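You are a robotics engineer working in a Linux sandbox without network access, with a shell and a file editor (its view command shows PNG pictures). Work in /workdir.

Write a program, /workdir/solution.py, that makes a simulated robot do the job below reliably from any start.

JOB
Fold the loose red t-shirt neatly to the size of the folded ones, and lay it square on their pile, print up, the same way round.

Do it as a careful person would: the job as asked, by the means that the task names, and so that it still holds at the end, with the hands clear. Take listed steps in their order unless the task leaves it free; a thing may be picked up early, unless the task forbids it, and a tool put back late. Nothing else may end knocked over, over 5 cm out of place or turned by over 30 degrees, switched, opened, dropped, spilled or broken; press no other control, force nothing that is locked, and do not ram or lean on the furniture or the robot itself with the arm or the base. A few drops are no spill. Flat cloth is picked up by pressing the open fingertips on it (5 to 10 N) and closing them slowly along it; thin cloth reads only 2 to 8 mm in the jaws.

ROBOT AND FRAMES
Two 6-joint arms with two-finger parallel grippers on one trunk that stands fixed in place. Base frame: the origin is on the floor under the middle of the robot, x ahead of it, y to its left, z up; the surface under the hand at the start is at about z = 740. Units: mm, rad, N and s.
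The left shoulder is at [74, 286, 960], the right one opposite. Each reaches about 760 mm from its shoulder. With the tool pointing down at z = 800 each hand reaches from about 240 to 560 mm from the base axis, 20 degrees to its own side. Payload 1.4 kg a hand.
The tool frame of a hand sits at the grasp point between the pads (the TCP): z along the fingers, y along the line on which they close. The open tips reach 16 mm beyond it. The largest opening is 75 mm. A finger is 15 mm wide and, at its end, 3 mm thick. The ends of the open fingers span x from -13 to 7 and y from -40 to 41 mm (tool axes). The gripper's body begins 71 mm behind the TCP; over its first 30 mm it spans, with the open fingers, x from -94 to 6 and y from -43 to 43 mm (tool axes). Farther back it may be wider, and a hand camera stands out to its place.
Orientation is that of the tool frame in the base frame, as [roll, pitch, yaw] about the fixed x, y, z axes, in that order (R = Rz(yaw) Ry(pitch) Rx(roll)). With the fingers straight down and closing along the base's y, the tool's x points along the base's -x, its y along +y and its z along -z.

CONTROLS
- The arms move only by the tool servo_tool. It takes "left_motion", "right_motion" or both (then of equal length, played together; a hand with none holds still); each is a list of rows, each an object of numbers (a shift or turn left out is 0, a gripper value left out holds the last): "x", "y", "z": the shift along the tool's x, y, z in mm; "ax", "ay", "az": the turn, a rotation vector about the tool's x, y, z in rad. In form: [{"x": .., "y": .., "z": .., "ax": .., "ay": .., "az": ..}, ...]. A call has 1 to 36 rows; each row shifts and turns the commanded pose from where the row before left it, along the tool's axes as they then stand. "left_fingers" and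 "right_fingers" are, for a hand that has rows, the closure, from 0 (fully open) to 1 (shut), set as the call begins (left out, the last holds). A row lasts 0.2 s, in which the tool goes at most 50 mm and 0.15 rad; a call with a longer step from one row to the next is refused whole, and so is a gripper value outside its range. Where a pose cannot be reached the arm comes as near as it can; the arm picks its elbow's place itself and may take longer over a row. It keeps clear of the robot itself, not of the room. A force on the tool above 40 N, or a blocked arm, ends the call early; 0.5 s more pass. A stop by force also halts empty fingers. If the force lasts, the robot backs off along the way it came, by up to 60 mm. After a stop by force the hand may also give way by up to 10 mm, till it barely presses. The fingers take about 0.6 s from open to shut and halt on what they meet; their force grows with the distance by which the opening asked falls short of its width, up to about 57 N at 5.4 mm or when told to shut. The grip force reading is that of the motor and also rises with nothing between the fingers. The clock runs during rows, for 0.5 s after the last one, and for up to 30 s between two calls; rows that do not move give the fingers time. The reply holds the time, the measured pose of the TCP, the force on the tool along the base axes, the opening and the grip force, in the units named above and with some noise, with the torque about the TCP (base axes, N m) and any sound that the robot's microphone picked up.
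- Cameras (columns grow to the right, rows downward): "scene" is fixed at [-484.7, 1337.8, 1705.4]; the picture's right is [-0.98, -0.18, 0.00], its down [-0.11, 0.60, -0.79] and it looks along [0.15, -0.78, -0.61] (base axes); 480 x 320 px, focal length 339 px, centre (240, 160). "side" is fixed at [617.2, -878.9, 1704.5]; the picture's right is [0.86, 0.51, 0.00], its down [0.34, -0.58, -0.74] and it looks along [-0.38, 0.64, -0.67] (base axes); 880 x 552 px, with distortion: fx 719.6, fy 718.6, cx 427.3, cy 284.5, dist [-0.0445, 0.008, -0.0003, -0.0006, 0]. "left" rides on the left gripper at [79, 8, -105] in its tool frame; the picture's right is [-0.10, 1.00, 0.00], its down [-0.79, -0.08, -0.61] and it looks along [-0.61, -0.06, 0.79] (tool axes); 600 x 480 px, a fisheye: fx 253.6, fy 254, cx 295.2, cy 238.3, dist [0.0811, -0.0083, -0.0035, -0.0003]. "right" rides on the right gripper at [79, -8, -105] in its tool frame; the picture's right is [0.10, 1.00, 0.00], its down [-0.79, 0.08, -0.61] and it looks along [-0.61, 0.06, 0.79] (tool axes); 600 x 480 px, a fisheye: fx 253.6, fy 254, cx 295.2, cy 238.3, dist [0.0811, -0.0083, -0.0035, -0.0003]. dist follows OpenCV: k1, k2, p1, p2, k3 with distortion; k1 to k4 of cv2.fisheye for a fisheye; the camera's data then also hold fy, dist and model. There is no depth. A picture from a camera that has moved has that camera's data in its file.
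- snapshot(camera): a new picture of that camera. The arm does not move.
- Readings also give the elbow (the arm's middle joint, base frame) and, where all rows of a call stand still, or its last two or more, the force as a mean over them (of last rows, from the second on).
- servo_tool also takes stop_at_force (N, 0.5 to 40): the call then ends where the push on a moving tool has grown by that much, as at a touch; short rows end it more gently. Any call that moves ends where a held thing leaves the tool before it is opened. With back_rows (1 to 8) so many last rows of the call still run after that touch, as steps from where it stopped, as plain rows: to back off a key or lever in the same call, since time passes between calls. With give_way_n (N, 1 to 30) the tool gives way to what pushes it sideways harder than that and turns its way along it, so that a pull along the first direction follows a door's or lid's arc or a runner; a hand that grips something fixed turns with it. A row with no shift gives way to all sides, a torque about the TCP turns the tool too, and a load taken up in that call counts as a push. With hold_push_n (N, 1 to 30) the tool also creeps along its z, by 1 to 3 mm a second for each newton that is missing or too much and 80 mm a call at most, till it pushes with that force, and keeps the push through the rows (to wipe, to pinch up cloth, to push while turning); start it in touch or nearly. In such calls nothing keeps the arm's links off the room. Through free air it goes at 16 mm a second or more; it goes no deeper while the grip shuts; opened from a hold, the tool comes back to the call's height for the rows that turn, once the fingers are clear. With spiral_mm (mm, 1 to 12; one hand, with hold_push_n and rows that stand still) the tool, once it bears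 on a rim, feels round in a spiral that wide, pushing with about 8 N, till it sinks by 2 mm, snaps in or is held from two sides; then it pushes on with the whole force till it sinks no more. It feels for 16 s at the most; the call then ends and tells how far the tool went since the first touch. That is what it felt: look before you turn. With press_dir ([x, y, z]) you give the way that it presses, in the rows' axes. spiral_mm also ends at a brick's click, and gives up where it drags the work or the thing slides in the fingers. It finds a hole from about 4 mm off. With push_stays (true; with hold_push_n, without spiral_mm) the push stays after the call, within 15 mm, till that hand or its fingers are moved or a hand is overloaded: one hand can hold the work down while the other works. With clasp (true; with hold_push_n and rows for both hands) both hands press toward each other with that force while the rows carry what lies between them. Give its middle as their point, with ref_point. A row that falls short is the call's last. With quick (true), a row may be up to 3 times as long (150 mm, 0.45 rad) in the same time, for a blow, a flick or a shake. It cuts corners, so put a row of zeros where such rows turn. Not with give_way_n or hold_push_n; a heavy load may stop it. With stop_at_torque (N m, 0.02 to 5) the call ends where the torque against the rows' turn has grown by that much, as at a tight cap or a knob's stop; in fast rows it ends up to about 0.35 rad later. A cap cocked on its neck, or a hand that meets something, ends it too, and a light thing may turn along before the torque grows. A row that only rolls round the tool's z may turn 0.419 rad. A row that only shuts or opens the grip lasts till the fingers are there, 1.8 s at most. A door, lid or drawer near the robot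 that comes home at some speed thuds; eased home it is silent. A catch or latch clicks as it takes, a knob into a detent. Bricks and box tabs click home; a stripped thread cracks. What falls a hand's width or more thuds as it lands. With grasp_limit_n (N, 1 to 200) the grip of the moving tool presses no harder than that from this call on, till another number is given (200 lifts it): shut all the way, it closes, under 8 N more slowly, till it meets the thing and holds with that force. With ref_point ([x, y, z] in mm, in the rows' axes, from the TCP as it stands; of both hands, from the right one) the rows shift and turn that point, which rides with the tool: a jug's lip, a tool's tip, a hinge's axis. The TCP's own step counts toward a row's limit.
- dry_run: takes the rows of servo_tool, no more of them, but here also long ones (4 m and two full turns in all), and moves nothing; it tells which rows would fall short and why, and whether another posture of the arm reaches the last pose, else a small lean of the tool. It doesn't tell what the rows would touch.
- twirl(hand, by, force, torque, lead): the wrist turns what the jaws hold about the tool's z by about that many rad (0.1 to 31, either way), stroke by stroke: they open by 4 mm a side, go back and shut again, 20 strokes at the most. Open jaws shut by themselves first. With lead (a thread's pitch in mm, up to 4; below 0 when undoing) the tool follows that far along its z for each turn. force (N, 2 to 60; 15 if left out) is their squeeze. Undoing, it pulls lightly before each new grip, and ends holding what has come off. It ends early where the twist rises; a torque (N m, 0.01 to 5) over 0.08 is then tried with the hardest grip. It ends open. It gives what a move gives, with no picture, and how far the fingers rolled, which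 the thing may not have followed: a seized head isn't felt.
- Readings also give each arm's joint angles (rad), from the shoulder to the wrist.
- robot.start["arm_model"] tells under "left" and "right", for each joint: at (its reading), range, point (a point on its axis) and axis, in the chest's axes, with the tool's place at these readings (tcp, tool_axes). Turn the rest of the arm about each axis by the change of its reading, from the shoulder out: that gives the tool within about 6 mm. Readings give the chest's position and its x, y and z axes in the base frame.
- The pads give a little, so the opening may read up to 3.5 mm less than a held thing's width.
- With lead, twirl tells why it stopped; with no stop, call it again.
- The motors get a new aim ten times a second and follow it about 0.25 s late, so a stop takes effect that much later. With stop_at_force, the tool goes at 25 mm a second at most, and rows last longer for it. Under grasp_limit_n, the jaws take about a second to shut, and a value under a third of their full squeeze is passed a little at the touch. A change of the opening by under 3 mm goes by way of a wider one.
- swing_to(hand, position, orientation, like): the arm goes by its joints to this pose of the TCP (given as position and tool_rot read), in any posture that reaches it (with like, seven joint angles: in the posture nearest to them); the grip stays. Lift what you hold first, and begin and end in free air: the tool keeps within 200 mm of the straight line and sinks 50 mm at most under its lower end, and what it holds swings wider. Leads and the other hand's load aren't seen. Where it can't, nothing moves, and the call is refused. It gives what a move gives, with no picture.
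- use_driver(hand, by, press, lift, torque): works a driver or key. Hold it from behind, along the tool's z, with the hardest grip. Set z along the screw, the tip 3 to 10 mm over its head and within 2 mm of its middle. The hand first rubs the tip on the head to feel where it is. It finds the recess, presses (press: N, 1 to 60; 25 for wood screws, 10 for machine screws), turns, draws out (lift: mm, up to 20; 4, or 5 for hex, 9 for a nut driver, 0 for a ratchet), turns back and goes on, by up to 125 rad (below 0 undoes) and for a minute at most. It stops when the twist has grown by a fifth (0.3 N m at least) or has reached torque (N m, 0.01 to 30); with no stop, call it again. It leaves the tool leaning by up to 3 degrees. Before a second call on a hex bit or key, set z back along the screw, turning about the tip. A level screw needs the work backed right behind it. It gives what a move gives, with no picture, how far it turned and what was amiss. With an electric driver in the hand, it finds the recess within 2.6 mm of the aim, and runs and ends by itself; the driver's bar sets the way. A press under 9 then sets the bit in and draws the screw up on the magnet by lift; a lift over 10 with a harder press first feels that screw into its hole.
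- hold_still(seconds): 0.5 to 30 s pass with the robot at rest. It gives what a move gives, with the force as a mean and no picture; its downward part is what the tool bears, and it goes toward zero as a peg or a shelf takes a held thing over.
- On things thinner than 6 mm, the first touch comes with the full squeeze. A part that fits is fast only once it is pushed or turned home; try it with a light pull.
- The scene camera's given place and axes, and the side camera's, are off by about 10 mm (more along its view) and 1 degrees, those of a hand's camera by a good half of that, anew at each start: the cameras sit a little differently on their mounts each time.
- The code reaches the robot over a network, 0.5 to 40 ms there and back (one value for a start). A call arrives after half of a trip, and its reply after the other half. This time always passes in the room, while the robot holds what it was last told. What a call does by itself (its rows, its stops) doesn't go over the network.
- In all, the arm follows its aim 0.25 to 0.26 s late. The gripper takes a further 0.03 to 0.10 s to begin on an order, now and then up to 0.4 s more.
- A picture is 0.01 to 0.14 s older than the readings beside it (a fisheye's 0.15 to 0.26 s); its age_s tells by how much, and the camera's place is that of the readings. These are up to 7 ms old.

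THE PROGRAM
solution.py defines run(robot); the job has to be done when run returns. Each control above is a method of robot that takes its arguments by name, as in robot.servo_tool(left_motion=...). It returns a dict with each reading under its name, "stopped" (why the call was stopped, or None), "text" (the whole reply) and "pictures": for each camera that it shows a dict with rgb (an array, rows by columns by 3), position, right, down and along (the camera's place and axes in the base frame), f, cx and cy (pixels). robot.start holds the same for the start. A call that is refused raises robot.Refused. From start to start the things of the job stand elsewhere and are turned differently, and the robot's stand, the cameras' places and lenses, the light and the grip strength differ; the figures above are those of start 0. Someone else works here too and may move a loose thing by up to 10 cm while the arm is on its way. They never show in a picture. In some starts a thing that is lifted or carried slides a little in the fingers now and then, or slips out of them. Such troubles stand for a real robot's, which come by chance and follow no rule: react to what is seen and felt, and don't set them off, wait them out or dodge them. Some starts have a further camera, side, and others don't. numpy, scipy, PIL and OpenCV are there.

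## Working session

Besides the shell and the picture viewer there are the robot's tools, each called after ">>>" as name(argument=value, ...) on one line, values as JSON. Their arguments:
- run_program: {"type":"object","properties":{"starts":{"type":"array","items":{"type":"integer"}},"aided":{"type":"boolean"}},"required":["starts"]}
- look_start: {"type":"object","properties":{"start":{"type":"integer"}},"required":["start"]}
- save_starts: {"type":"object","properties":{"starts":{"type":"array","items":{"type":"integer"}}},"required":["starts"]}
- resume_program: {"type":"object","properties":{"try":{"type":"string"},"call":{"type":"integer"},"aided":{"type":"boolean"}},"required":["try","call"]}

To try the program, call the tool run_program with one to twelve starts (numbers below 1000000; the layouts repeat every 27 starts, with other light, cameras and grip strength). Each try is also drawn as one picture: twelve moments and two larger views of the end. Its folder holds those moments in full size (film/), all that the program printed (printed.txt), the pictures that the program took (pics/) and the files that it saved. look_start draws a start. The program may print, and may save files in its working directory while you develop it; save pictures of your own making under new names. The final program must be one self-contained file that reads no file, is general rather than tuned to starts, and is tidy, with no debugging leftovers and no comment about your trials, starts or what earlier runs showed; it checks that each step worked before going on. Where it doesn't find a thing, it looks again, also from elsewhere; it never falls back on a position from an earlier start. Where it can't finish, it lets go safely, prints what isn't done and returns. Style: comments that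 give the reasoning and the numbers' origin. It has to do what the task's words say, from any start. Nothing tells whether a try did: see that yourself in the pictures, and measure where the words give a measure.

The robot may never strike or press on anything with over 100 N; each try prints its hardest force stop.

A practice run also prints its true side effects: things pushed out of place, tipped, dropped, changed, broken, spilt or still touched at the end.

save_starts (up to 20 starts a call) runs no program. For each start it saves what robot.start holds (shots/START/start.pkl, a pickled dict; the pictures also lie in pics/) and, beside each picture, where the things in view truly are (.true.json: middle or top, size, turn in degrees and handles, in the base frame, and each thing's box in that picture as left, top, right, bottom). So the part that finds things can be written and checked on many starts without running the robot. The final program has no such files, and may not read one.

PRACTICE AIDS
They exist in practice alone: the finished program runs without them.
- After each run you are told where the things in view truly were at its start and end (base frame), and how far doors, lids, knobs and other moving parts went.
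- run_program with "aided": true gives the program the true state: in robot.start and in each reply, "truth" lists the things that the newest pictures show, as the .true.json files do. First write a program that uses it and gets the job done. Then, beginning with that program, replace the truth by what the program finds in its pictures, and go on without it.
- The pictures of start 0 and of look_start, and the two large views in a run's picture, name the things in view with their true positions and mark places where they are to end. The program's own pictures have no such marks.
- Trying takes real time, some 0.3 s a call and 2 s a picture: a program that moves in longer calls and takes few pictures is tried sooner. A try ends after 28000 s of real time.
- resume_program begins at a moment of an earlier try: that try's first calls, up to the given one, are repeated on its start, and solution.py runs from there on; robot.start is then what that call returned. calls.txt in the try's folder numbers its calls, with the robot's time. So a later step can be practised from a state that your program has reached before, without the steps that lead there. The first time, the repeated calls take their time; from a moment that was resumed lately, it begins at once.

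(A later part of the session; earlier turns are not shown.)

View /workdir/view/a.png

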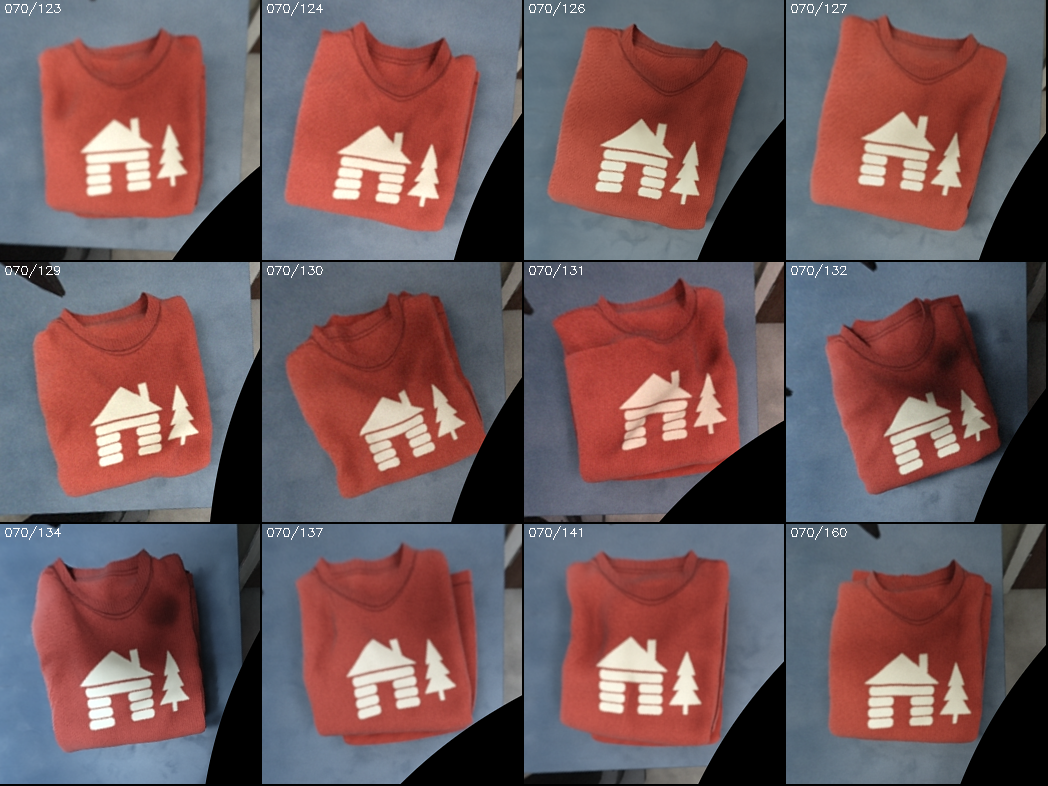

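View /workdir/runs/070_start131/film.png

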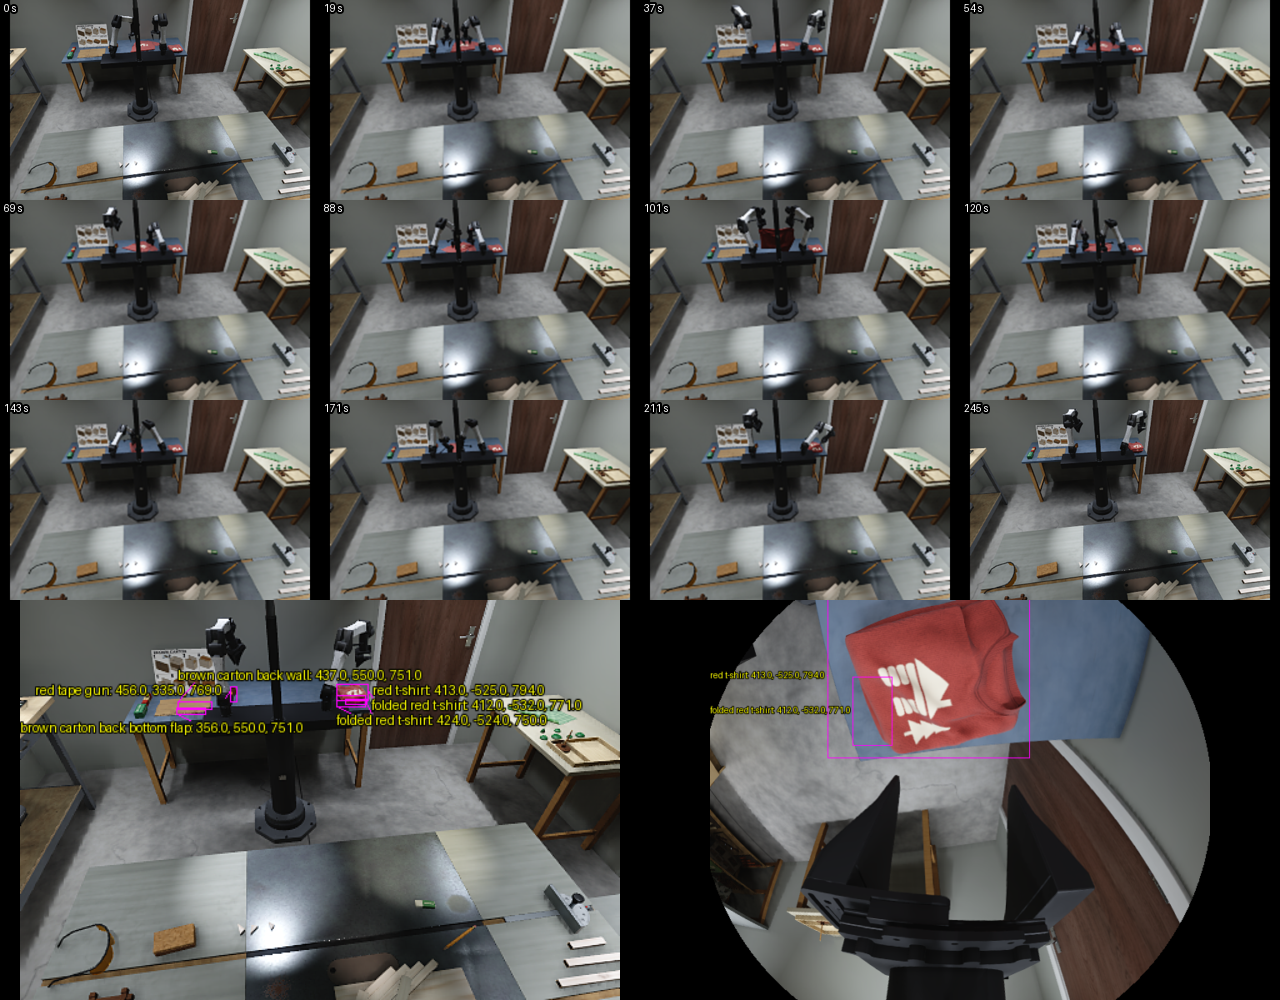

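View /workdir/runs/070_start130/film.png

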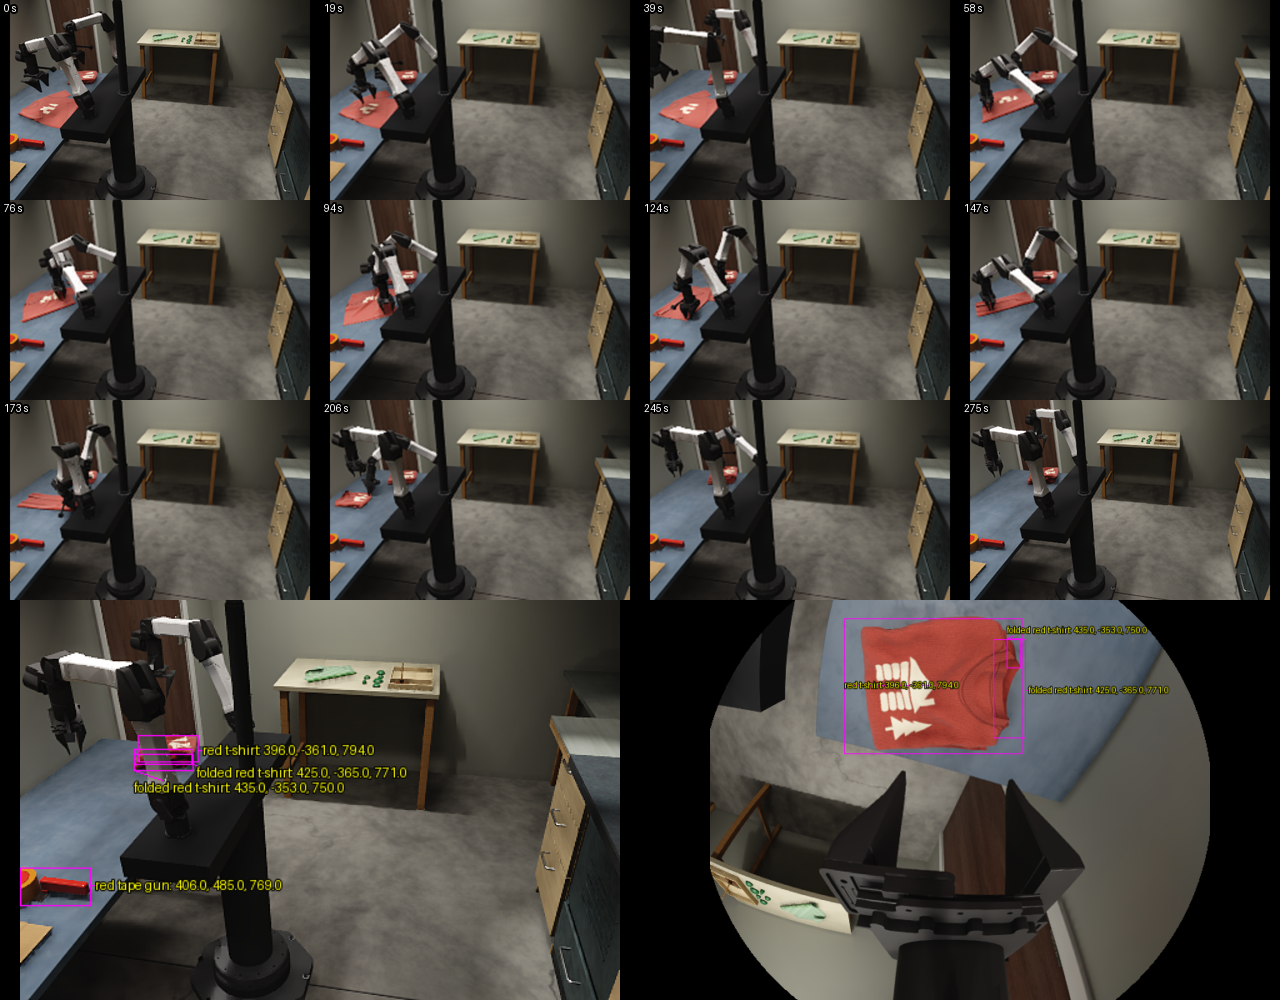

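```bash
cd /workdir && sed -n 480,900p solution.py
```

```text
        chest = np.array(robot.start["chest position"])
        self.arms = {hand: Arm(robot.start["arm_model"][hand], chest) for hand in HANDS}
        self.sent, self.aim = {}, {}        # the commanded pose as the robot reckons it, and with its errors undone
        for hand in HANDS:
            self.adopt(hand, self.read(hand))

    def angles(self, hand):
        return np.array(self.reading[hand + "_joint angles"])[self.arms[hand].used]

    def read(self, hand):
        return np.array(self.reading[hand + "_position"], float), Rotation.from_euler("xyz", self.reading[hand + "_tool_rot"]).as_matrix()

    def corrected(self, hand, pose):
        shift, rotation = self.arms[hand].correction(self.angles(hand))
        return pose[0] + shift + rotation @ pose[1] @ TIP, rotation @ pose[1]

    def tip(self, hand):
        return self.corrected(hand, self.read(hand))[0]

    def holds(self, hand):
        """Shut jaws read under 1 mm when empty."""
        return 1.0 < self.reading[hand + "_finger_gap"] < 20

    def adopt(self, hand, sent):
        self.sent[hand], self.aim[hand] = sent, self.corrected(hand, sent)

    def believe(self, hand, tip):
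        """Take the command to stand at this point: pressing moves it by an amount that is not told."""
        self.adopt(hand, (self.sent[hand][0] + tip - self.aim[hand][0], self.sent[hand][1]))

    def servo(self, rows, gap, options):
        arguments = dict(options)
        for hand in rows:
            arguments[hand + "_motion"] = [dict(zip(("x", "y", "z", "ax", "ay", "az"), map(float, row))) for row in rows[hand]]
            opening = gap.get(hand) if isinstance(gap, dict) else gap
            if opening is not None:
                arguments[hand + "_fingers"] = float(1 - opening / OPEN)
        try:
            self.reading.update(self.robot.servo_tool(**arguments))
            moving = any(np.any(rows[hand]) for hand in rows)
            why = self.reading["stopped"] or (moving and "out of reach" in self.reading["text"] and "out of reach")
        except self.robot.Refused as refusal:
            why = str(refusal)
        if why:
            for hand in rows:
                self.adopt(hand, self.read(hand))
            raise Trouble("a move was cut short: %s" % why)

    def stay(self, hands, rows=1, gap=None, **options):
        self.servo({hand: np.zeros((rows, 6)) for hand in hands}, gap, options)

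    def commands(self, hand, path, spare):
        """The poses to command for a path: leaned outward where reach asks for it, with the arm's errors undone."""
        arm, index = self.arms[hand], np.arange(len(path))
        leans, poses = np.zeros(len(path)), path
        for _ in range(2):      # the joints' limits hold for the poses as read, which the first round finds
            leans += [arm.lean_needed(tip, R, spare) for tip, R in poses]
            leans = (leans - 4 * np.abs(index - index[:, None])).max(1)     # eased in and out over the neighbours
            q, poses = self.angles(hand), []
            for (tip, R), degrees in zip(path, leans):
                R = lean(R, tip[:2] - arm.base, degrees)
                q = arm.angles(tip - R @ TIP, R, q)
                shift, rotation = arm.correction(q)
                poses.append((tip - shift + (rotation.T @ R - R) @ TIP, arm.within_roll(tip, rotation.T @ R)))
        return [self.sent[hand]] + [(tip - R @ TIP, R) for tip, R in poses]

    def follow(self, paths, gap=None, step=46.0, **options):
        """Take the hands along their paths, in step with each other, at most step mm a row."""
        count = max(len(path) for path in paths.values())
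        spare = 15 if "hold_push_n" in options else 0       # pressing lets the command creep about so far
        paths = {hand: self.commands(hand, path + path[-1:] * (count - len(path)), spare) for hand, path in paths.items()}
        cost = np.max([[max(np.linalg.norm(b[0] - a[0]) / step, np.linalg.norm(turn_of(a[1].T @ b[1])) / 0.14, 1e-3)
                        for a, b in zip(path, path[1:])] for path in paths.values()], 0)
        total = np.r_[0, np.cumsum(cost)]
        marks = np.interp(np.linspace(0, total[-1], int(np.ceil(total[-1])) + 1)[1:], total, np.arange(count + 1))
        for first in range(0, len(marks), 36):
            rows = {hand: [] for hand in paths}
            for hand, path in paths.items():
                for mark in marks[first:first + 36]:
                    i = min(int(mark), count - 1)
                    (p0, R0), (p1, R1) = self.sent[hand], blend(path[i], path[i + 1], mark - i)
                    rows[hand].append(np.r_[R0.T @ (p1 - p0), turn_of(R0.T @ R1)])
                    self.sent[hand] = p1, R1
            self.servo(rows, gap, options)
        for hand in paths:
            self.adopt(hand, self.sent[hand])

    def move(self, goals, **options):
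        """Straight moves through a list of poses for each hand; axes left out stay as they are."""
        paths = {}
        for hand, poses in goals.items():
            paths[hand], last = [], self.aim[hand]
            for tip, R in poses:
                pose = np.array(tip, float), last[1] if R is None else R
                paths[hand] += [blend(last, pose, t) for t in (0.25, 0.5, 0.75, 1.0)]
                last = pose
        self.follow(paths, **options)

    def travel(self, goals, gap=None, clear=0.0):
        """Go to poses by way of a height that clears everything on the table."""
        level = TABLE + clear + self.TRAVEL
        raised = lambda tip: np.r_[tip[:2], max(tip[2], level)]
        self.move({hand: [(raised(self.aim[hand][0]), None), (raised(tip), R), (tip, R)] for hand, (tip, R) in goals.items()}, gap=gap)

    def settle(self, goals, within=2.5):
        """Joint friction leaves a hand some millimetres off: command the rest."""
        for _ in range(3):
            misses = {hand: tip - self.tip(hand) for hand, tip in goals.items()}
            if max(np.abs(miss * [1, 1, 0.6]).max() for miss in misses.values()) < within:
                break
            # Slowly: a joint that breaks loose just over the table would otherwise strike it.
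            self.follow({hand: [(self.aim[hand][0] + 0.85 * miss, self.aim[hand][1])] for hand, miss in misses.items()}, step=7)

    def upright(self, hand, xy, yaw):
        """The steepest tool that reaches a spot with both fingertips level, closing as nearly across yaw as may be."""
        arm = self.arms[hand]
        outward = bearing(xy - arm.base)
        off = np.clip(wrap(yaw - outward), -110, 110)       # the hand rolls 118 degrees either way
        for share in (1.0, 0.8, 0.6, 0.4, 0.2, 0.0):
            for tilt in range(0, 42 if share < 0.5 else 26, 2):
                R = down(outward + off * share, tilt if abs(off * share) < 90 else -tilt)
                if not any(arm.lean_needed(at(xy, z), R) for z in (-15, 30)):
                    return R
        raise Trouble("the %s hand does not reach %s" % (hand, np.round(xy)))

    def touch(self, spots, gap, force, height=0.0):
        """Set the fingertips down on spots (hand: point, axes) and press."""
        self.travel({hand: (at(xy, height + self.HOVER + 3), R) for hand, (xy, R) in spots.items()}, gap, height)
        self.settle({hand: at(xy, height + self.HOVER) for hand, (xy, R) in spots.items()})
        self.stay(spots, 8, hold_push_n=force)

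    def lift_off(self, hands, by):
        """End a press and rise; the command then lies about 10 mm under the cloth."""
        for hand in hands:
            self.believe(hand, np.r_[self.aim[hand][0][:2], self.tip(hand)[2] - 10])
        self.move({hand: [(self.aim[hand][0] + UP * (by + 10), None)] for hand in hands}, step=25)
        for hand in hands:
            self.believe(hand, self.tip(hand) + UP * 3)

    def pinch(self, spots, gap, force=5, height=0.0):
        """Pinch up the cloth at spots. Returns the hands that hold nothing."""
        self.touch(spots, gap, force, height)
        self.stay(spots, gap=0, hold_push_n=force, grasp_limit_n=self.SQUEEZE)
        self.lift_off(spots, 12)
        return [hand for hand in spots if not self.holds(hand)]

    def wipe(self, track, force, stops=(0.2, 0.55, 1.0), step=20.0):
        """Slide pressing hands along track(t), t from 0 to 1, making up at each stop what they lag."""
        lead = {hand: self.aim[hand][0][:2] - xy for hand, (xy, R) in track(0.0).items()}
        lag = {hand: xy - self.tip(hand)[:2] for hand, (xy, R) in track(0.0).items()}
        for t0, t1 in zip((0.0,) + stops, stops):
            paths = {hand: [] for hand in lead}
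            for share in np.linspace(0, 1, 6)[1:]:
                for hand, (xy, R) in track(t0 + (t1 - t0) * share).items():
                    paths[hand].append((np.r_[xy + lead[hand] + lag[hand] * min(1, 2 * share), self.aim[hand][0][2]], R))
            self.follow(paths, step=step, hold_push_n=force)
            for hand, (xy, R) in track(t1).items():
                lead[hand], lag[hand] = lead[hand] + lag[hand], xy - self.tip(hand)[:2]

    def look(self, hands=HANDS):
        time.sleep(0.4)     # a picture is up to 0.26 s old, and the arm has to be at rest in it
        views = []
        for hand in hands:
            self.reading.update(self.robot.snapshot(camera=hand))
            views.append(View(hand, self.arms[hand], self.reading["pictures"][hand], self.reading))
        return views


# ---------------------------------------------------------------- shapes

# Half the outline of the flat shirt in mm, measured in pictures of it: u runs from the hem to
# the neck, where it is 0. Neck, collar tip, shoulder, cuff's top and bottom, armpit, hem corner.
HALF = np.array([(1, 0), (4, 30), (15, 54), (2, 72), (-11, 100), (-30, 150), (-52, 200), (-88, 265),
                 (-181, 210), (-171, 175), (-420, 175)], float)
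CUFF, HEM = HALF[7], HALF[10]
PATTERN, PATTERN_NORMALS = densify(np.vstack([HALF, HALF[:0:-1] * [1, -1]]))


def align(points, normals, model, model_normals, frame, gates):
    """Move a frame till a model outline, given in it, lies on observed outline points.

    Returns the frame and how many millimetres of the model's outline are matched."""
    for gate in gates:
        tree = cKDTree(np.c_[frame.local(points), 1.2 * gate * normals @ np.array([frame.u, frame.v]).T])
        distance, nearest = tree.query(np.c_[model, 1.2 * gate * model_normals], distance_upper_bound=gate)
        i = np.nonzero(np.isfinite(distance))[0]
        if len(i) < 12:
            return frame, 0.0
        p, n = model[i], model_normals[i]
        middle = p.mean(0)
        miss = ((frame.local(points[nearest[i]]) - p) * n).sum(1)
        J = np.c_[n, (p - middle)[:, 0] * n[:, 1] - (p - middle)[:, 1] * n[:, 0]]
        weight = 1 / (1 + (4 * miss / gate)**2)
        du, dv, angle = np.linalg.solve(J.T * weight @ J + np.diag([0.3, 0.3, 1000]), J.T @ (weight * miss))
        frame = Frame(Frame(frame(*(middle + [du, dv])), frame.angle + np.degrees(angle))(*-middle), frame.angle + np.degrees(angle))
    return frame, 3.0 * np.sum(np.abs(miss) < 5)


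def fit_shirt(patch, frame, part=lambda u, v: u < np.inf, gates=(60, 45, 35, 25, 18, 12, 10, 10)):
    """The frame of the pattern, or of a part of it, that lies best on a patch's outline."""
    use = part(*PATTERN.T)
    return align(patch.points[patch.seen], patch.normals[patch.seen], PATTERN[use], PATTERN_NORMALS[use], frame, gates)


def find_shirt(patch):
    """The pattern's frame, whichever way the shirt lies: folded-over parts find no match, but stay inside it."""
    def score(fit):
        points = fit[0].local(patch.points[patch.seen])
        nearest = cKDTree(PATTERN).query(points)[1]
        return fit[1] - 3.0 * np.sum(((points - PATTERN[nearest]) * PATTERN_NORMALS[nearest]).sum(1) > 15)
    guesses = (Frame(patch.centre - heading(angle) * HEM[0] * 0.45, angle) for angle in range(0, 360, 20))
    return max((fit_shirt(patch, guess) for guess in guesses), key=score)


def drift(old, new, spot, count):
    """How far the count outline points nearest to a spot have shifted between two looks; None if they differ."""
    near = np.nonzero(new.seen)[0]
    near = near[np.argsort(np.linalg.norm(new.points[near] - spot, axis=1))[:count]]
    frame, matched = align(old.points, old.normals, new.points[near] - spot, new.normals[near], Frame(spot, 0), (40, 28, 20, 14, 10))
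    return spot - frame.origin if matched > max(60, 1.5 * len(near)) else None


def line_through(points, outward):
    """A frame on the straight line through most of the points, its u across the line, near the bearing outward."""
    if len(points) < 10:
        raise Trouble("an edge of the shirt is not to be seen")
    out = Frame(points.mean(0), outward)
    u, v = out.local(points).T
    weight = 1.0 * (u > np.percentile(u, 80) - 60)
    for _ in range(8):
        slope, offset = np.polyfit(v, u, 1, w=weight)
        weight = 1 / np.hypot(1, (u - offset - slope * v) / 2)
    return Frame(out(offset, 0), outward - np.degrees(np.arctan(slope)))


def straight_edge(patch, frame, side, span):
    """The line of the outline that faces side (u, v), within a span across that way."""
    outward, across = frame.angle + bearing(side), frame.local(patch.points) @ np.abs(side[::-1])
    facing = patch.seen & (patch.normals @ heading(outward) > 0.75)
    return line_through(patch.points[facing & (across > span[0]) & (across < span[1])], outward)


def crossing(a, b):
    """Where two lines meet."""
    return np.linalg.solve([a.u, b.u], [a.u @ a.origin, b.u @ b.origin])


def mirrored(point, line):
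    """A point's image in the line through a frame's origin across its u."""
    return point - 2 * line.local(point)[0] * line.u


def rectangle(patch, toward):
    """Centre frame and size (length, width) of the box round a patch, its u the side nearest to a bearing."""
    def spans(angle):
        return np.percentile(Frame((0, 0), angle).local(patch.points), (4, 96), axis=0)
    angle = min(toward + np.arange(-45, 45, 0.5), key=lambda a: np.prod(np.diff(spans(a), axis=0)))
    low, high = spans(angle)
    return Frame(Frame((0, 0), angle)(*(low + high) / 2), angle), high - low


def patch_near(views, near, height):
    """The red area that covers a spot, or else lies nearest to it."""
    found = patches(views, height)
    if not found:
        raise Trouble("no shirt is to be seen")
    return max(found, key=lambda patch: patch.depth(near))


def packet_in(patch):
    """Frame (u toward the collar) and size of a folded shirt: its print lies toward its fold."""
    if len(patch.print) < 400:      # a quarter of the print's cells
        raise Trouble("the print is not to be seen on top")
    return rectangle(patch, bearing(patch.centre - patch.print.mean(0)))


def arc(start, end, R):
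    """Poses that carry an edge over a fold: flatter than a half circle, so that the cloth stays slack."""
    t = np.linspace(0, 1, 11)[1:]
    along = 0.5 * t + 0.25 * (1 - np.cos(np.pi * t))
    heights = 12 + 8 * t + 0.33 * np.linalg.norm(end - start) * np.abs(np.sin(np.pi * t))**0.8
    return [(at(start + (end - start) * share, height), R) for share, height in zip(along, heights)]


def between(a, b, t, pivot):
    """The frame a share t of the way from a to b, with its point pivot going straight."""
    angle = a.angle + wrap(b.angle - a.angle) * t
    return Frame(Frame(a(*pivot) + (b(*pivot) - a(*pivot)) * t, angle)(*-np.array(pivot)), angle)


def trailing(start, goal):
    """Frames at the corner by which a packet is drawn from start to goal.

    The packet follows like a trailer whose axle lies two thirds along its diagonal,
    so that axle has to run on a curve that begins and ends along the diagonal."""
    diagonal = 43.0
    axle = 160 * heading(diagonal)
    # The more it comes from the side, the shorter the last bend: its underside has to meet the pile's
    # far corner before its fold does. Cloth turns some degrees less than a trailer; the rim turns it on.
    aside = bearing(goal.local(start.origin))
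    bend, lag = (np.interp(aside, (63, 80, 96), values) for values in ((0.48, 0.34, 0.17), (-5, -2, 1)))
    goal = Frame(goal.origin, goal.angle + lag)
    a, d = start(*axle), goal(*axle)
    b = a - 0.12 * np.linalg.norm(d - a) * heading(start.angle + diagonal)
    c = d + bend * np.linalg.norm(d - a) * heading(goal.angle + diagonal)
    t = np.linspace(0, 1, 61)[:, None]**1.5
    points = (1 - t)**3 * a + 3 * t * (1 - t)**2 * b + 3 * t**2 * (1 - t) * c + t**3 * d
    behind = (1 - t)**2 * (a - b) + 2 * t * (1 - t) * (b - c) + t**2 * (c - d)
    return [Frame(Frame(p, bearing(q) - diagonal)(*-axle), bearing(q) - diagonal) for p, q in zip(points, behind)]


# ---------------------------------------------------------------- the job

# Places to look from, for the left hand and mirrored for the right: fingertips' x, y, z, yaw, tilt.
SURVEY = (335, 290, 1085, -42, 30)
CLOSER = (380, 220, 1040, -50, 22)
WIDER = (350, 420, 1085, -10, 25)
# High and low, near and far and turned both ways, so that each joint's error shows.
CALIBRATION = ((290, 150, 980, 0, 0), (380, 150, 880, -5, 0), (540, 150, 850, -75, 0), (300, 170, 830, -85, 0),
               (430, 170, 860, 40, 0), (400, 140, 820, -30, 0), (470, 190, 1020, -30, 20), CLOSER, SURVEY)
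STRIP, PACKET = 12.0, 20.0      # heights at which the outline is seen after the long folds and after the cross fold
PILE = 42.0         # height of the pile: two folded shirts of 21 mm
RIM = 4.0           # the rounded rim makes the pile look so much smaller all round than it is
TOLERANCE = 25.0    # how far the job lets the shirt's size and edges differ from the pile's


class Job:
    def __init__(self, robot):
        self.hands = Hands(robot)
        self.patch, self.level = None, CLOTH    # the shirt's outline as last seen, and the height it is seen at
        self.shirt = self.strip = None          # its frame as a spread shirt, and as a strip after the long folds
        self.flap = 0.0                         # how deep a corner of the hem was folded over when the shirt lay flat
        self.width = self.off_centre = None     # of the strip, and how far the collar lies from its middle line
        self.grips = {}                         # where the hands have taken it for the first fold
        self.misses = dict.fromkeys(HANDS, 0)   # how often each has come up empty at the second fold
        self.pile = self.size = None            # frame (u toward the collar), length and width of the folded ones
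        self.free = None                        # the span in y of the free table
        self.front = self.back = None           # the x of its edges
        self.report = ""

    # ---- looking

    def look_from(self, place):
        x, y, z, yaw, tilt = place
        self.hands.travel({hand: (np.array([x, y * SIDE[hand], z]), down(yaw * SIDE[hand], tilt)) for hand in HANDS})
        return self.hands.look()

    def look_down(self, centre):
        """Two pictures of the right hand from either side of a spot, its camera 0.33 m over the pile."""
        hands, views = self.hands, []
        outward = bearing(centre - hands.arms["right"].base)
        for yaw in (outward + 65, outward - 65):
            hands.travel({"right": (at(centre + 20 * heading(yaw), 255), down(yaw))}, gap=OPEN)
            views += hands.look(["right"])
        return views

    def see(self, near):
        """Find the shirt's outline from above, looking from more places while part of it is out of view."""
        views = []
        for place in (CLOSER, SURVEY, WIDER):
            views += self.look_from(place)
            # It covers at least half a folded shirt's area, and lies to the right of the tape gun.
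            found = [patch for patch in patches(views, self.level) if patch.area > 20000 and patch.centre[1] < self.free[1]]
            if found:
                self.patch = max(found, key=lambda patch: patch.depth(near))
                # Near the wall, the cloth itself hides the table behind it.
                if (self.patch.seen | (self.patch.points[:, 0] > self.back - 30)).mean() > 0.8:
                    return
        raise Trouble("the shirt is not wholly to be seen")

    def survey(self):
        """Calibrate arms and cameras on the shirt, and find what stands round it."""
        hands, views = self.hands, []
        for place in (SURVEY,) + CALIBRATION:
            views += self.look_from(place)
        before, after = patches(views[:2]), patches(views[-2:])
        if not before or not after or np.linalg.norm(before[0].centre - after[0].centre) > 12:
            raise Trouble("the shirt is not to be seen lying still")
        sides = ConvexHull(before[0].points).equations
        misfits = calibrate(views, hands.arms, lambda p, margin: (p @ sides[:, :2].T + sides[:, 2]).max(1) < margin + 20)
        for hand in HANDS:
            hands.adopt(hand, hands.sent[hand])
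        if np.median(misfits) > 1.5:
            raise Trouble("the pictures of the shirt do not agree")
        views = views[-4:] + self.look_from(WIDER)
        self.front, self.back = table_span(views)
        if self.front > 300 or self.back < self.front + 500:    # the folds need this much depth within reach
            raise Trouble("the table is not wholly to be seen")
        shirt, *others = patches(views)
        # Of the other red things with table round them, the pile stands on the right and the tape gun on the left.
        others = sorted((patch for patch in others if patch.seen.mean() > 0.2), key=lambda patch: -patch.seen.sum())
        right = [patch for patch in others if patch.centre[1] < shirt.centre[1]]
        left = [patch for patch in others if patch.centre[1] > shirt.centre[1] and patch.centre[0] < self.front + 450]
        if not right:
            raise Trouble("the pile is not to be seen")
        # The gun's roll of tape stands out 20 mm beyond its red handle.
        self.free = right[0].points[:, 1].max(), min([patch.points[:, 1].min() - 20 for patch in left] + [480])
        self.find_pile(np.array([right[0].centre[0], self.free[0] - 110]))
        self.see(shirt.centre)

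    def find_pile(self, near):
        """Measure the pile from right above, where its height does not shift its outline."""
        for _ in range(3):
            patch = patch_near(self.look_down(near), near, PILE - 4)
            near, aside = patch.centre, np.linalg.norm(patch.centre - near)
            if aside < 40 and patch.seen.mean() > 0.6:
                pile, size = packet_in(patch)
                if self.pile and np.abs(size - self.size).max() > TOLERANCE:
                    raise Trouble("the shirt lies partly on the pile")
                self.pile, self.size = pile, size
                return
        raise Trouble("the pile is not wholly to be seen")

    def middle(self, wanted, right, left):
        """The y nearest to the wanted one with so much free table to either side; the pile's side counts first."""
        return max(min(wanted, self.free[1] - left), self.free[0] + right)

    # ---- touching

    def approach(self, spots, gap, count, only=None):
        """Bring the hands over their spots and look again.
```

```bash
cd /workdir && sed -n 900,1323p solution.py
```

```text
        """Bring the hands over their spots and look again.

        Returns the spots, shifted with the outline near them, or only along a given direction."""
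        self.hands.travel({hand: (at(xy, Hands.TRAVEL), R) for hand, (xy, R) in spots.items()}, gap)
        shifted = {}
        for view in self.hands.look(spots):
            xy, R = spots[view.hand]
            shift = drift(self.patch, patch_near([view], xy, self.level), xy, count)
            if shift is None or np.linalg.norm(shift) > 40:
                raise Trouble("the shirt does not lie where it was seen")
            shifted[view.hand] = xy + (shift if only is None else only * (shift @ only)), R
        return shifted

    def pinch(self, spots, gap, force=5, only=None):
        """Pinch up the cloth. Returns where the hands that hold it took it."""
        spots = self.approach(spots, gap, 70, only)
        empty = self.hands.pinch(spots, gap, force, 0.5 * (self.level - CLOTH))
        return {hand: xy for hand, (xy, _) in spots.items() if hand not in empty}

    def held(self, hands):
        if not all(self.hands.holds(hand) for hand in hands):
            raise Trouble("the cloth slipped out of the fingers")

    def slide(self, start, goal, spots, pivot, yaws):
        """Press on spots (u, v) of the cloth and slide it from one frame to another: the table is slippery."""
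        def track(t):
            frame = between(start, goal, t, pivot)
            return {hand: (frame(*spot), down(yaws[hand] + wrap(goal.angle - start.angle) * t)) for hand, spot in spots.items()}
        self.approach(track(0.0), 16, 150)
        self.hands.touch(track(0.0), 16, 3, self.level - CLOTH)
        self.hands.wipe(track, 3)
        self.hands.lift_off(spots, 25)
        self.see(goal(*pivot))

    def let_go(self, which=HANDS):
        """Lower what the hands hold till it lies, open them and draw them up."""
        hands = self.hands
        for hand in which:
            x, y, z = hands.aim[hand][0]
            with suppress(Trouble):
                if hands.holds(hand):
                    hands.move({hand: [((x, y, min(z, TABLE + 70)), None)]}, step=25)
            with suppress(Trouble):
                hands.stay([hand], gap=30)
        places = {hand: hands.aim[hand][0] for hand in which}
        for hand in sorted(which, key=lambda hand: -places[hand][2]) * 2:       # twice, as one may be in the other's way
            if hand in places:
                x, y, z = places[hand]
                with suppress(Trouble):
                    hands.move({hand: [((x, y + aside * SIDE[hand], max(z, TABLE + up)), None) for aside, up in ((15, 70), (70, 130))]})
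                    del places[hand]

    @contextmanager
    def carrying(self):
        """Where a carry is cut short, let go: the look after it tells whether the fold was made."""
        try:
            yield
        except Trouble as trouble:
            print("Letting go early: %s." % trouble)
            self.let_go()

    # ---- first long fold

    def first_fold(self):
        self.bring_near()
        self.take_shoulder()
        upright = self.hands.aim["right"][1]
        try:
            self.open_hem(upright)
            self.take_hem()
        except Trouble:
            # The left hand begins anew on its own: a released shoulder keeps a pleat, which misleads the next pinch.
            self.let_go(["left"])
            self.see_hem(upright)
            self.open_hem(upright)
            self.take_hem()
        self.turn_over()

    def bring_near(self):
        """Turn the collar toward the right hand, so that each hand reaches one end of the shirt's right side."""
        shoulder = 515 + max(0, self.front - 200), self.middle(-190, 75, 500)
        goal = Frame(Frame(shoulder, -55)(30, 100), -55)
        self.shirt, matched = find_shirt(self.patch)
        # Less than a quarter of the outline's 1800 mm leaves the shirt's place in doubt.
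        if matched < 450 or not len(self.patch.print):
            raise Trouble("the shirt does not lie spread out with its print up")
        self.flap = -self.patch.depth(self.shirt(HEM[0], -HEM[1]))
        for _ in range(3):
            self.shirt, matched = fit_shirt(self.patch, self.shirt, lambda u, v: (u > -300) & (v < 60), (40, 30, 20, 14, 10, 10))
            if matched < 250:
                raise Trouble("the shirt is crumpled")
            turned = wrap(goal.angle - self.shirt.angle)
            if abs(turned) < 9 and np.linalg.norm(self.shirt(-30, -100) - goal(-30, -100)) < 30:
                return
            # Spots far apart on a diagonal draw the cloth between them round instead of rucking it.
            self.slide(self.shirt, goal, {"left": (-275, 122), "right": (-80, -135)}, (-210, 0),
                       {"left": -25 - turned / 2, "right": 25 - turned / 2})
            self.shirt = goal
        raise Trouble("the shirt does not slide into reach")

    def take_shoulder(self):
        """Pinch the right shoulder half the pile's width from the neck, where the crease is to begin."""
        top, _ = fit_shirt(self.patch, self.shirt, lambda u, v: (u > -100) & (v < 110), (25, 18, 12, 10))
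        spot = top(-33, -self.size[1] / 2 - 4)      # 22 mm below the seam, so that the whole fingertips bear on cloth
        # The hand begins rolled far to the left, as it has to turn to the right with the shirt.
        self.grips = self.pinch({"right": (spot, self.hands.upright("right", spot, top.angle + 172))}, 30)
        if not self.grips:
            raise Trouble("the shoulder was not caught")

    def open_hem(self, upright):
        """Wipe a folded-over corner of the hem open while the right hand holds the shirt by its shoulder."""
        hands, shoulder = self.hands, self.grips["right"]
        for wipes in range(5):
            shirt, patch = self.shirt, self.patch
            corner = shirt(HEM[0], -HEM[1])
            missing = -patch.depth(corner)
            if missing < 14 or (wipes > 1 and missing < 45):    # a small dog-ear falls open as the shirt hangs
                return
            if wipes == 4:
                raise Trouble("the hem does not open")
            # The wipe runs down the line of the crease, which the held shoulder keeps taut, and off the hem.
            start, end = shirt(-300, -115), shirt(HEM[0] - 28, -122)
            if missing > 45:
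                u, v = shirt.local(patch.points).T
                inside = patch.seen & (u < -180) & (u > HEM[0] + 15) & (v > 25 - HEM[1]) & (v < 60)
                edge = line_through(patch.points[inside], bearing(patch.normals[inside].mean(0)))
                if missing > self.flap + 20:
                    # A ridge has shortened the shirt. It is drawn out first, by the cloth just inside the edge.
                    start = crossing(edge, Frame(shirt(0, -115), shirt.angle + 90)) + 35 * shirt.u
                    end = start - (1.5 * (missing - self.flap) + 20) * shirt.u
                else:
                    # The flap's tip is the corner's mirror image in the edge that cuts it off.
                    start = mirrored(corner, edge) + 24 * shirt.u + 16 * shirt.v
            way = unit(end - start)
            # The hands work 150 mm apart here, so they lean away from each other.
            hands.move({"right": [(at(shoulder, 28), lean(upright, way, 32))]})

            def track(t):
                return {"left": (start + (end - start) * t, down(bearing(-way), 7 - 27 * min(1, 2 * t)))}
            hands.touch(track(0.0), 30, 2)
            with suppress(Trouble):     # however far it got, the look after it tells what is left to do
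                hands.wipe(track, 2, stops=(0.5, 1.0))
            hands.lift_off(["left"], 30)
            self.see_hem(upright)

    def see_hem(self, upright):
        """Find the hem with the left hand, while the right one stands upright again with the shoulder."""
        hands, shoulder = self.hands, self.grips["right"]
        self.held(["right"])
        shirt = Frame(Frame(shoulder, self.shirt.angle)(33, 105), self.shirt.angle)
        hands.move({"left": [(at(shirt(-330, -40), 230), down(shirt.angle, 0))], "right": [(at(shoulder, 12), upright)]})
        self.patch = patch_near(hands.look(["left"]), shirt(-300, -50), CLOTH)
        fit, matched = fit_shirt(self.patch, shirt, lambda u, v: u < -230)
        # A fit that misses the held shoulder has taken the flap's edge for the hem.
        self.shirt = fit if matched > 200 and np.linalg.norm(fit(-33, -105) - shoulder) < 50 else shirt

    def take_hem(self):
        """Pinch the hem where the crease is to end."""
        hands = self.hands
        hem = straight_edge(self.patch, self.shirt, np.array([-1.0, 0]), (-150, -50))
        side = straight_edge(self.patch, self.shirt, np.array([0, -1.0]), (-390, -250))
        # The pinch gathers 25 mm of the side's width, and the crease forms beyond that.
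        crease = Frame(side(self.size[1] / 2 - HEM[1] + 25, 0), side.angle)
        # Front and back together read 3 mm and more in the jaws. The front alone would hang in pleats.
        for inset, least in ((26, 2.95), (32, 2.95), (38, 2.95), (30, 2.0)):
            spot = crossing(Frame(hem(-inset, 0), hem.angle), crease)
            grip = self.pinch({"left": (spot, hands.upright("left", spot, bearing(self.grips["right"] - spot)))}, 46, 6)
            if grip and hands.reading["left_finger_gap"] > least:
                self.grips.update(grip)
                return
            hands.stay(["left"], gap=46)
        raise Trouble("the hem was not caught")

    def turn_over(self):
        """Lift the shirt by its crease till it hangs at the table's front, and draw it away onto its face."""
        hands, grips = self.hands, self.grips
        ridge = Frame((grips["left"] + grips["right"]) / 2, bearing(grips["right"] - grips["left"]))
        half = np.linalg.norm(grips["right"] - grips["left"]) / 2 + 4       # 4 mm more keep the crease taut
        y, near = self.middle(0, 260, 260), max(225, self.front + 15)
        far = near + 385
        yaws = {hand: bearing(-hands.aim[hand][1][:2, 0]) for hand in HANDS}

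        def poses(*way):
            return {hand: [(at(Frame(middle, angle)(-SIDE[hand] * half, 0), height), down(yaws[hand] + angle - ridge.angle))
                           for middle, angle, height in way] for hand in HANDS}
        # From the crease to the far cuff the shirt measures 360 mm.
        lift = poses((ridge.origin - [30, 0], ridge.angle - 10, 170), ((near + 75, y), -78, 300), ((near, y), -90, 372))
        # Sinking about as fast as it is drawn, the cloth lies down without sliding; the last stretch pulls it flat.
        lay = poses(((near + 30, y), -90, 342), ((near + 235, y), -90, 130), ((far - 35, y), -90, 22), ((far, y), -90, 14))
        hands.move(poses((ridge.origin, ridge.angle, 60)), step=30)
        self.held(HANDS)
        with self.carrying():
            with suppress(Trouble):     # however high it got, drawing it away is the flattest way to put it down
                hands.move(lift, step=30)
            hands.move(lay, step=30)
            hands.settle({hand: lay[hand][-1][0] - UP * 6 for hand in HANDS}, within=4)
            self.held(HANDS)
            hands.stay(HANDS, gap=26)
        self.shirt = Frame((far - 90, y - half - 28), -90)
        self.see(self.shirt(-210, 0))
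        self.shirt, matched = fit_shirt(self.patch, self.shirt, lambda u, v: v < 80)
        if matched < 350 or len(self.patch.print) > 400:    # the open side's outline is 1050 mm long
            raise Trouble("the shirt did not come to lie flat on its face")

    # ---- second long fold

    def second_fold(self):
        """Fold the near side in by its cuff and hem corner, so that the collar lies midway between the creases."""
        hands, patch = self.hands, self.patch
        self.shirt = shirt = fit_shirt(patch, self.shirt, lambda u, v: v < 80)[0]
        crease = straight_edge(patch, shirt, np.array([0, 1.0]), (-380, -50))
        collar, _ = fit_shirt(patch, shirt, lambda u, v: (u > -40) & (v < 75), (20, 12, 10))
        # The strip is made no wider than the pile: the two halves of the cross fold never quite coincide.
        half = -crease.local(collar.origin)[0]
        width = np.clip(2 * half, self.size[1] - 8, self.size[1] + 2)
        line = Frame(crease(-width, 0), crease.angle)
        sleeve, _ = fit_shirt(patch, shirt, lambda u, v: (u > -190) & (v < -150), (30, 20, 12, 10))
        side, _ = fit_shirt(patch, shirt, lambda u, v: (u < -260) & (v < 0), (30, 20, 12, 10))
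        inward = {"right": unit(sleeve.v - 0.27 * sleeve.u), "left": side.v}
        # With 32 mm between them, one finger stands on the cloth and the other scoops its edge off the table.
        along = [side(HEM[0] + u, 4 - HEM[1]) for u in (17, 30, 45, 60)]    # farther from a corner that is turned under
        spots = {"right": sleeve(CUFF[0], -CUFF[1]) + 10 * inward["right"],
                 "left": next((spot for spot in along if patch.depth(spot) > -5), along[0])}
        if min(patch.depth(spot) for spot in spots.values()) < -12:
            raise Trouble("the sleeve or the side does not lie open")
        for hand, misses in self.misses.items():
            # The edge slips under a scooping finger that stands too high: after a miss, the hand leans and bites deeper.
            R = hands.upright(hand, spots[hand], bearing(inward[hand]) - 90 * SIDE[hand])
            spots[hand] = spots[hand] + 3 * misses * inward[hand], lean(R, inward[hand], 5 * misses)
        spots = self.pinch(spots, {hand: 32 + 6 * misses for hand, misses in self.misses.items()})
        if len(spots) < len(HANDS):
            self.misses = {hand: misses + (hand not in spots) for hand, misses in self.misses.items()}
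            raise Trouble("the side was not caught")
        # Each hand ends short of its spot's mirror image by the cloth that the fold and the pinch take up.
        short = {"left": 30, "right": 46}
        paths = {hand: arc(spots[hand], mirrored(spots[hand], line) - short[hand] * line.u, hands.aim[hand][1]) for hand in HANDS}
        with self.carrying():
            hands.follow(paths, step=28)
            hands.settle({hand: paths[hand][-1][0] for hand in HANDS}, within=4)
            self.held(HANDS)
            hands.stay(HANDS, gap=26)
            # The pinched edge still points back; the opened fingers stroke it over.
            hands.move({hand: [(hands.aim[hand][0] + np.r_[22 * crease.u, 2], None)] for hand in HANDS}, step=12)
        self.level = STRIP
        self.see(shirt(-210, 0))
        self.strip, (_, width) = rectangle(self.patch, shirt.angle)
        self.off_centre = abs(half - width / 2)
        if width > self.size[1] + 2 * TOLERANCE:
            self.level = CLOTH
            raise Trouble("the side did not stay folded in")

    # ---- cross fold

    def turn_strip(self):
        """Slide the strip round till its collar faces the robot: it then points the pile's way once folded."""
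        for _ in range(3):
            self.strip, (length, self.width) = rectangle(self.patch, self.strip.angle)
            if length < -HEM[0] - 40:
                raise Trouble("the strip does not lie flat")
            goal = Frame((max(238, self.front + 15) + length / 2, self.middle(0, 260, 0)), 180)
            turned = wrap(goal.angle - self.strip.angle)
            if abs(turned) < 9 and np.linalg.norm(self.strip.origin - goal.origin) < 30:
                return
            # The right hand presses on the bare back below the collar, clear of the cuffs that could catch a finger.
            self.slide(self.strip, goal, {"left": (-130, -50), "right": (178, 0)}, (0, 0),
                       {"left": -80 - turned, "right": -25 - turned})
            self.strip = goal
        raise Trouble("the strip does not slide into reach")

    def take_corner(self, hand):
        """Pinch all layers at one end of the strip's shoulder line. Returns the spot."""
        strip, points = self.strip, self.strip.local(self.patch.points)
        side = points[points[:, 0] > points[:, 0].max() - 80, 1] * -SIDE[hand]
        v = -SIDE[hand] * (np.percentile(side, 90) - 17)
        edge = points[np.abs(points[:, 1] - v) < 4, 0].max()
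        # The left hand shades the end for the right one, whose close look therefore counts only sideways.
        # Close looks find that end some 5 mm farther out than the overview does.
        only, more, tilt = (None, 0, 0) if hand == "left" else (strip.v, 5, 12)
        for bite in (38, 43, 48):       # how far the inner finger reaches over the edge; the outer stands 7 mm off it
            spot = strip(edge + more - (bite - 7) / 2, v)
            if self.pinch({hand: (spot, lean(down(strip.angle + 90 * SIDE[hand], tilt), -strip.u, 6))}, bite + 7, 7, only):
                return spot
            self.hands.stay([hand], gap=30)
        raise Trouble("a shoulder was not caught")

    def cross_fold(self):
        """Roll the shoulders over onto the hem, which brings print and collar up."""
        self.turn_strip()
        hands, strip = self.hands, self.strip
        # Two upright hands do not fit side by side: the left one pinches first and leans far out of the way.
        spots = {"left": self.take_corner("left")}
        hands.move({"left": [(at(spots["left"], 16), down(strip.angle + 90, 42))]})
        spots["right"] = self.take_corner("right")
        # The grips go twice the packet's length, less the cloth beyond them and in the fold.
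        far = 2 * self.size[0] - 44
        middle = strip.local((spots["left"] + spots["right"]) / 2)[0]

        def pose(hand, gone, height, swing):
            u, v = strip.local(spots[hand])
            # The right hand takes more layers, which turns the lower half a little to the left: the upper half follows.
            share = gone / far
            xy = strip(middle - gone + (u - middle) * (1 - 2 * share) - 4 * share * SIDE[hand], v - 2 * SIDE[hand] - 5 * share)
            return at(xy, height), lean(down(strip.angle + 90 * SIDE[hand], 24), -strip.u, swing)
        hands.move({hand: [pose(hand, 5, 40, 5)] for hand in HANDS}, step=30)
        self.held(HANDS)
        with self.carrying():
            # A low roll leaves the lower half its weight on the table, so that it is not dragged along.
            hands.move({hand: [pose(hand, 75, 70, -10), pose(hand, 0.58 * far, 70, -20), pose(hand, far - 60, 62, -15)]
                        for hand in HANDS}, step=30)
            # The arms trail their command at this reach; making that up beforehand lets both come down together.
            ends = {hand: pose(hand, far, 30, -15) for hand in HANDS}
            hands.move({hand: [(tip + hands.aim[hand][0] - hands.tip(hand), R)] for hand, (tip, R) in ends.items()}, step=25)
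            self.held(HANDS)
            hands.stay(HANDS, gap=26)
            hands.move({hand: [(hands.aim[hand][0] + np.r_[-30 * strip.u, -14], None)] for hand in HANDS}, step=12)
        self.level = PACKET
        self.see(strip(-110, 0))
        # Seen aslant, raised shoulders make the packet look up to 40 mm larger than it is.
        if len(self.patch.print) < 400 or (packet_in(self.patch)[1] > self.size + 40 + TOLERANCE).any():
            self.level = STRIP
            raise Trouble("the shoulders did not stay folded over")

    # ---- onto the pile

    def put_on_pile(self):
        """Draw the packet onto the pile by the corner between its fold and its right side, which holds all layers."""
        self.find_pile(self.pile.origin)
        packet, _ = packet_in(self.patch)
        inward = unit(packet.u + packet.v)
        spot = self.patch.farthest(-inward) + 11 * inward       # the outer finger stands 12 mm off the corner
        grip = self.pinch({"right": (spot, lean(down(bearing(inward) - 90), inward, 16))}, 46)
        if not grip:
            raise Trouble("the packet was not caught")
        # The inner finger stays on the cloth as the jaws shut, so the grip comes to lie inside the corner.
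        start = Frame(grip["right"] + 16 * inward, packet.angle)
        goal = Frame(self.pile(22 - self.size[0] / 2, 30 - self.width / 2), self.pile.angle)
        frames = trailing(start, goal)
        steps = [np.linalg.norm(b.origin - a.origin) for a, b in zip(frames, frames[1:])]
        to_go = sum(steps) - np.r_[0, np.cumsum(steps)]
        # The cloth hangs 20 mm under the fingertips and the arm sags 15 mm. Held well over the pile,
        # the packet's underside is a ramp that slides up its rim instead of pushing it.
        heights = PILE + np.interp(to_go, (0, 25, 130, 330, 400), (18, 63, 68, 65, 30))
        path = [(at(frame.origin, z), lean(down(frame.angle - 45), frame.u + frame.v, 35)) for frame, z in zip(frames, heights)]
        self.lay_down(path, -unit(self.pile.u + self.pile.v))

    def tug(self, packet, width):
        """Draw the packet onto the pile's middle line by the edge that falls short of the pile's."""
        hands, aside = self.hands, self.pile.local(packet.origin)[1]
        side, turned = -np.sign(aside), np.radians(wrap(packet.angle - self.pile.angle))
        # Pulled off its middle, a plate turns as it slides; the packet's radius of gyration is about 70 mm.
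        u, v = np.clip(70**2 * turned / aside, -50, 40), side * (width / 2 - 16)    # the outer finger stands off the edge
        spot, outward = packet(u, v), side * packet.v
        R = hands.upright("right", spot, packet.angle)
        if hands.pinch({"right": (spot, lean(R, -outward, 6))}, 46, 5, PILE + 7):
            raise Trouble("the packet's side was not caught")
        # Pushed or drawn flat, the packet takes the pile along; with its side lifted it slides on it.
        # The lifting itself draws it some 8 mm of the way.
        way = Frame(hands.tip("right")[:2], self.pile.angle)
        self.lay_down([(at(way(share * turned * v, -share * (aside + 8 * side + turned * u)), PILE + z), lean(R, -outward, 25))
                       for share, z in ((0, 62), (0.5, 62), (1, 18))], outward)

    def lay_down(self, path, outward):
        """Draw the packet along a path that ends on the pile, and leave it there."""
        hands = self.hands
        hands.move({"right": path[:1]}, step=20)
        self.held(["right"])
        hands.follow({"right": path[1:]}, step=18)
        self.held(["right"])
        hands.settle({"right": path[-1][0]}, within=3)
        hands.stay(["right"], gap=36)
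        hands.move({"right": [(hands.aim["right"][0] + np.r_[25 * outward, 30], None)]})

    def square_up(self):
        """Measure from above how the shirt lies on the pile, and draw it into place where it overhangs."""
        for tugs in range(3):
            stack = patch_near(self.look_down(self.pile.origin), self.pile.origin, PILE + 12)
            packet, size = packet_in(stack)
            u, v = self.pile.local(stack.points).T
            left, right = (np.sort(side * v)[-4] - self.size[1] / 2 - RIM for side in (1, -1))
            # The packet is 8 mm wider than the strip was; what the stack has more than that is the pile showing.
            width = min(size[1], self.width + 8)
            packet = Frame(packet(0, np.sign(left - right) * (size[1] - width) / 2), packet.angle)
            if tugs == 2 or max(left, right) < 18 or abs(self.pile.local(packet.origin)[1]) < 5:
                break
            self.tug(packet, width)
        beyond = max(left, right, np.sort(np.abs(u))[-4] - self.size[0] / 2 - RIM)
        turned = wrap(packet.angle - self.pile.angle)
        self.report = ("the shirt measures %.0f x %.0f mm on a pile of %.0f x %.0f mm, is turned by %.0f degrees, "
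                       "reaches %.0f mm beyond the pile and has its collar %.0f mm off its middle"
                       % (*size, *(self.size + 2 * RIM), turned, max(beyond, 0), self.off_centre))
        if max(beyond, self.off_centre, *np.abs(size - self.size - 2 * RIM)) > TOLERANCE or abs(turned) > 12:
            raise Trouble(self.report)

    # ---- the whole

    def attempt(self, step, tries):
        """Do a step; where it does not work, let go, look again and begin it anew. Returns why it failed at first."""
        reasons = []
        while len(reasons) < tries:
            try:
                if reasons and self.patch:
                    self.see(self.patch.centre)
                step()
                return None
            except (Trouble, ValueError, IndexError) as trouble:    # a fit fails where the outline lacks the part it needs
                reasons.append(trouble)
                self.let_go()
        return reasons[0]


def run(robot):
    job = Job(robot)
    steps = (("find the shirt and the pile", job.survey, 3),
             ("fold in the first side", job.first_fold, 4),
             ("fold in the second side", job.second_fold, 4),
             ("fold the shirt across", job.cross_fold, 3),
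             ("lay it on the pile", job.put_on_pile, 3),
             ("have it lie square on the pile", job.square_up, 2))
    for done, (_, step, tries) in enumerate(steps):
        reason = job.attempt(step, tries)
        if reason:
            print("Not done: %s (%s)." % (", ".join(name for name, _, _ in steps[done:]), reason))
            return
    print("Done: %s." % job.report)
```

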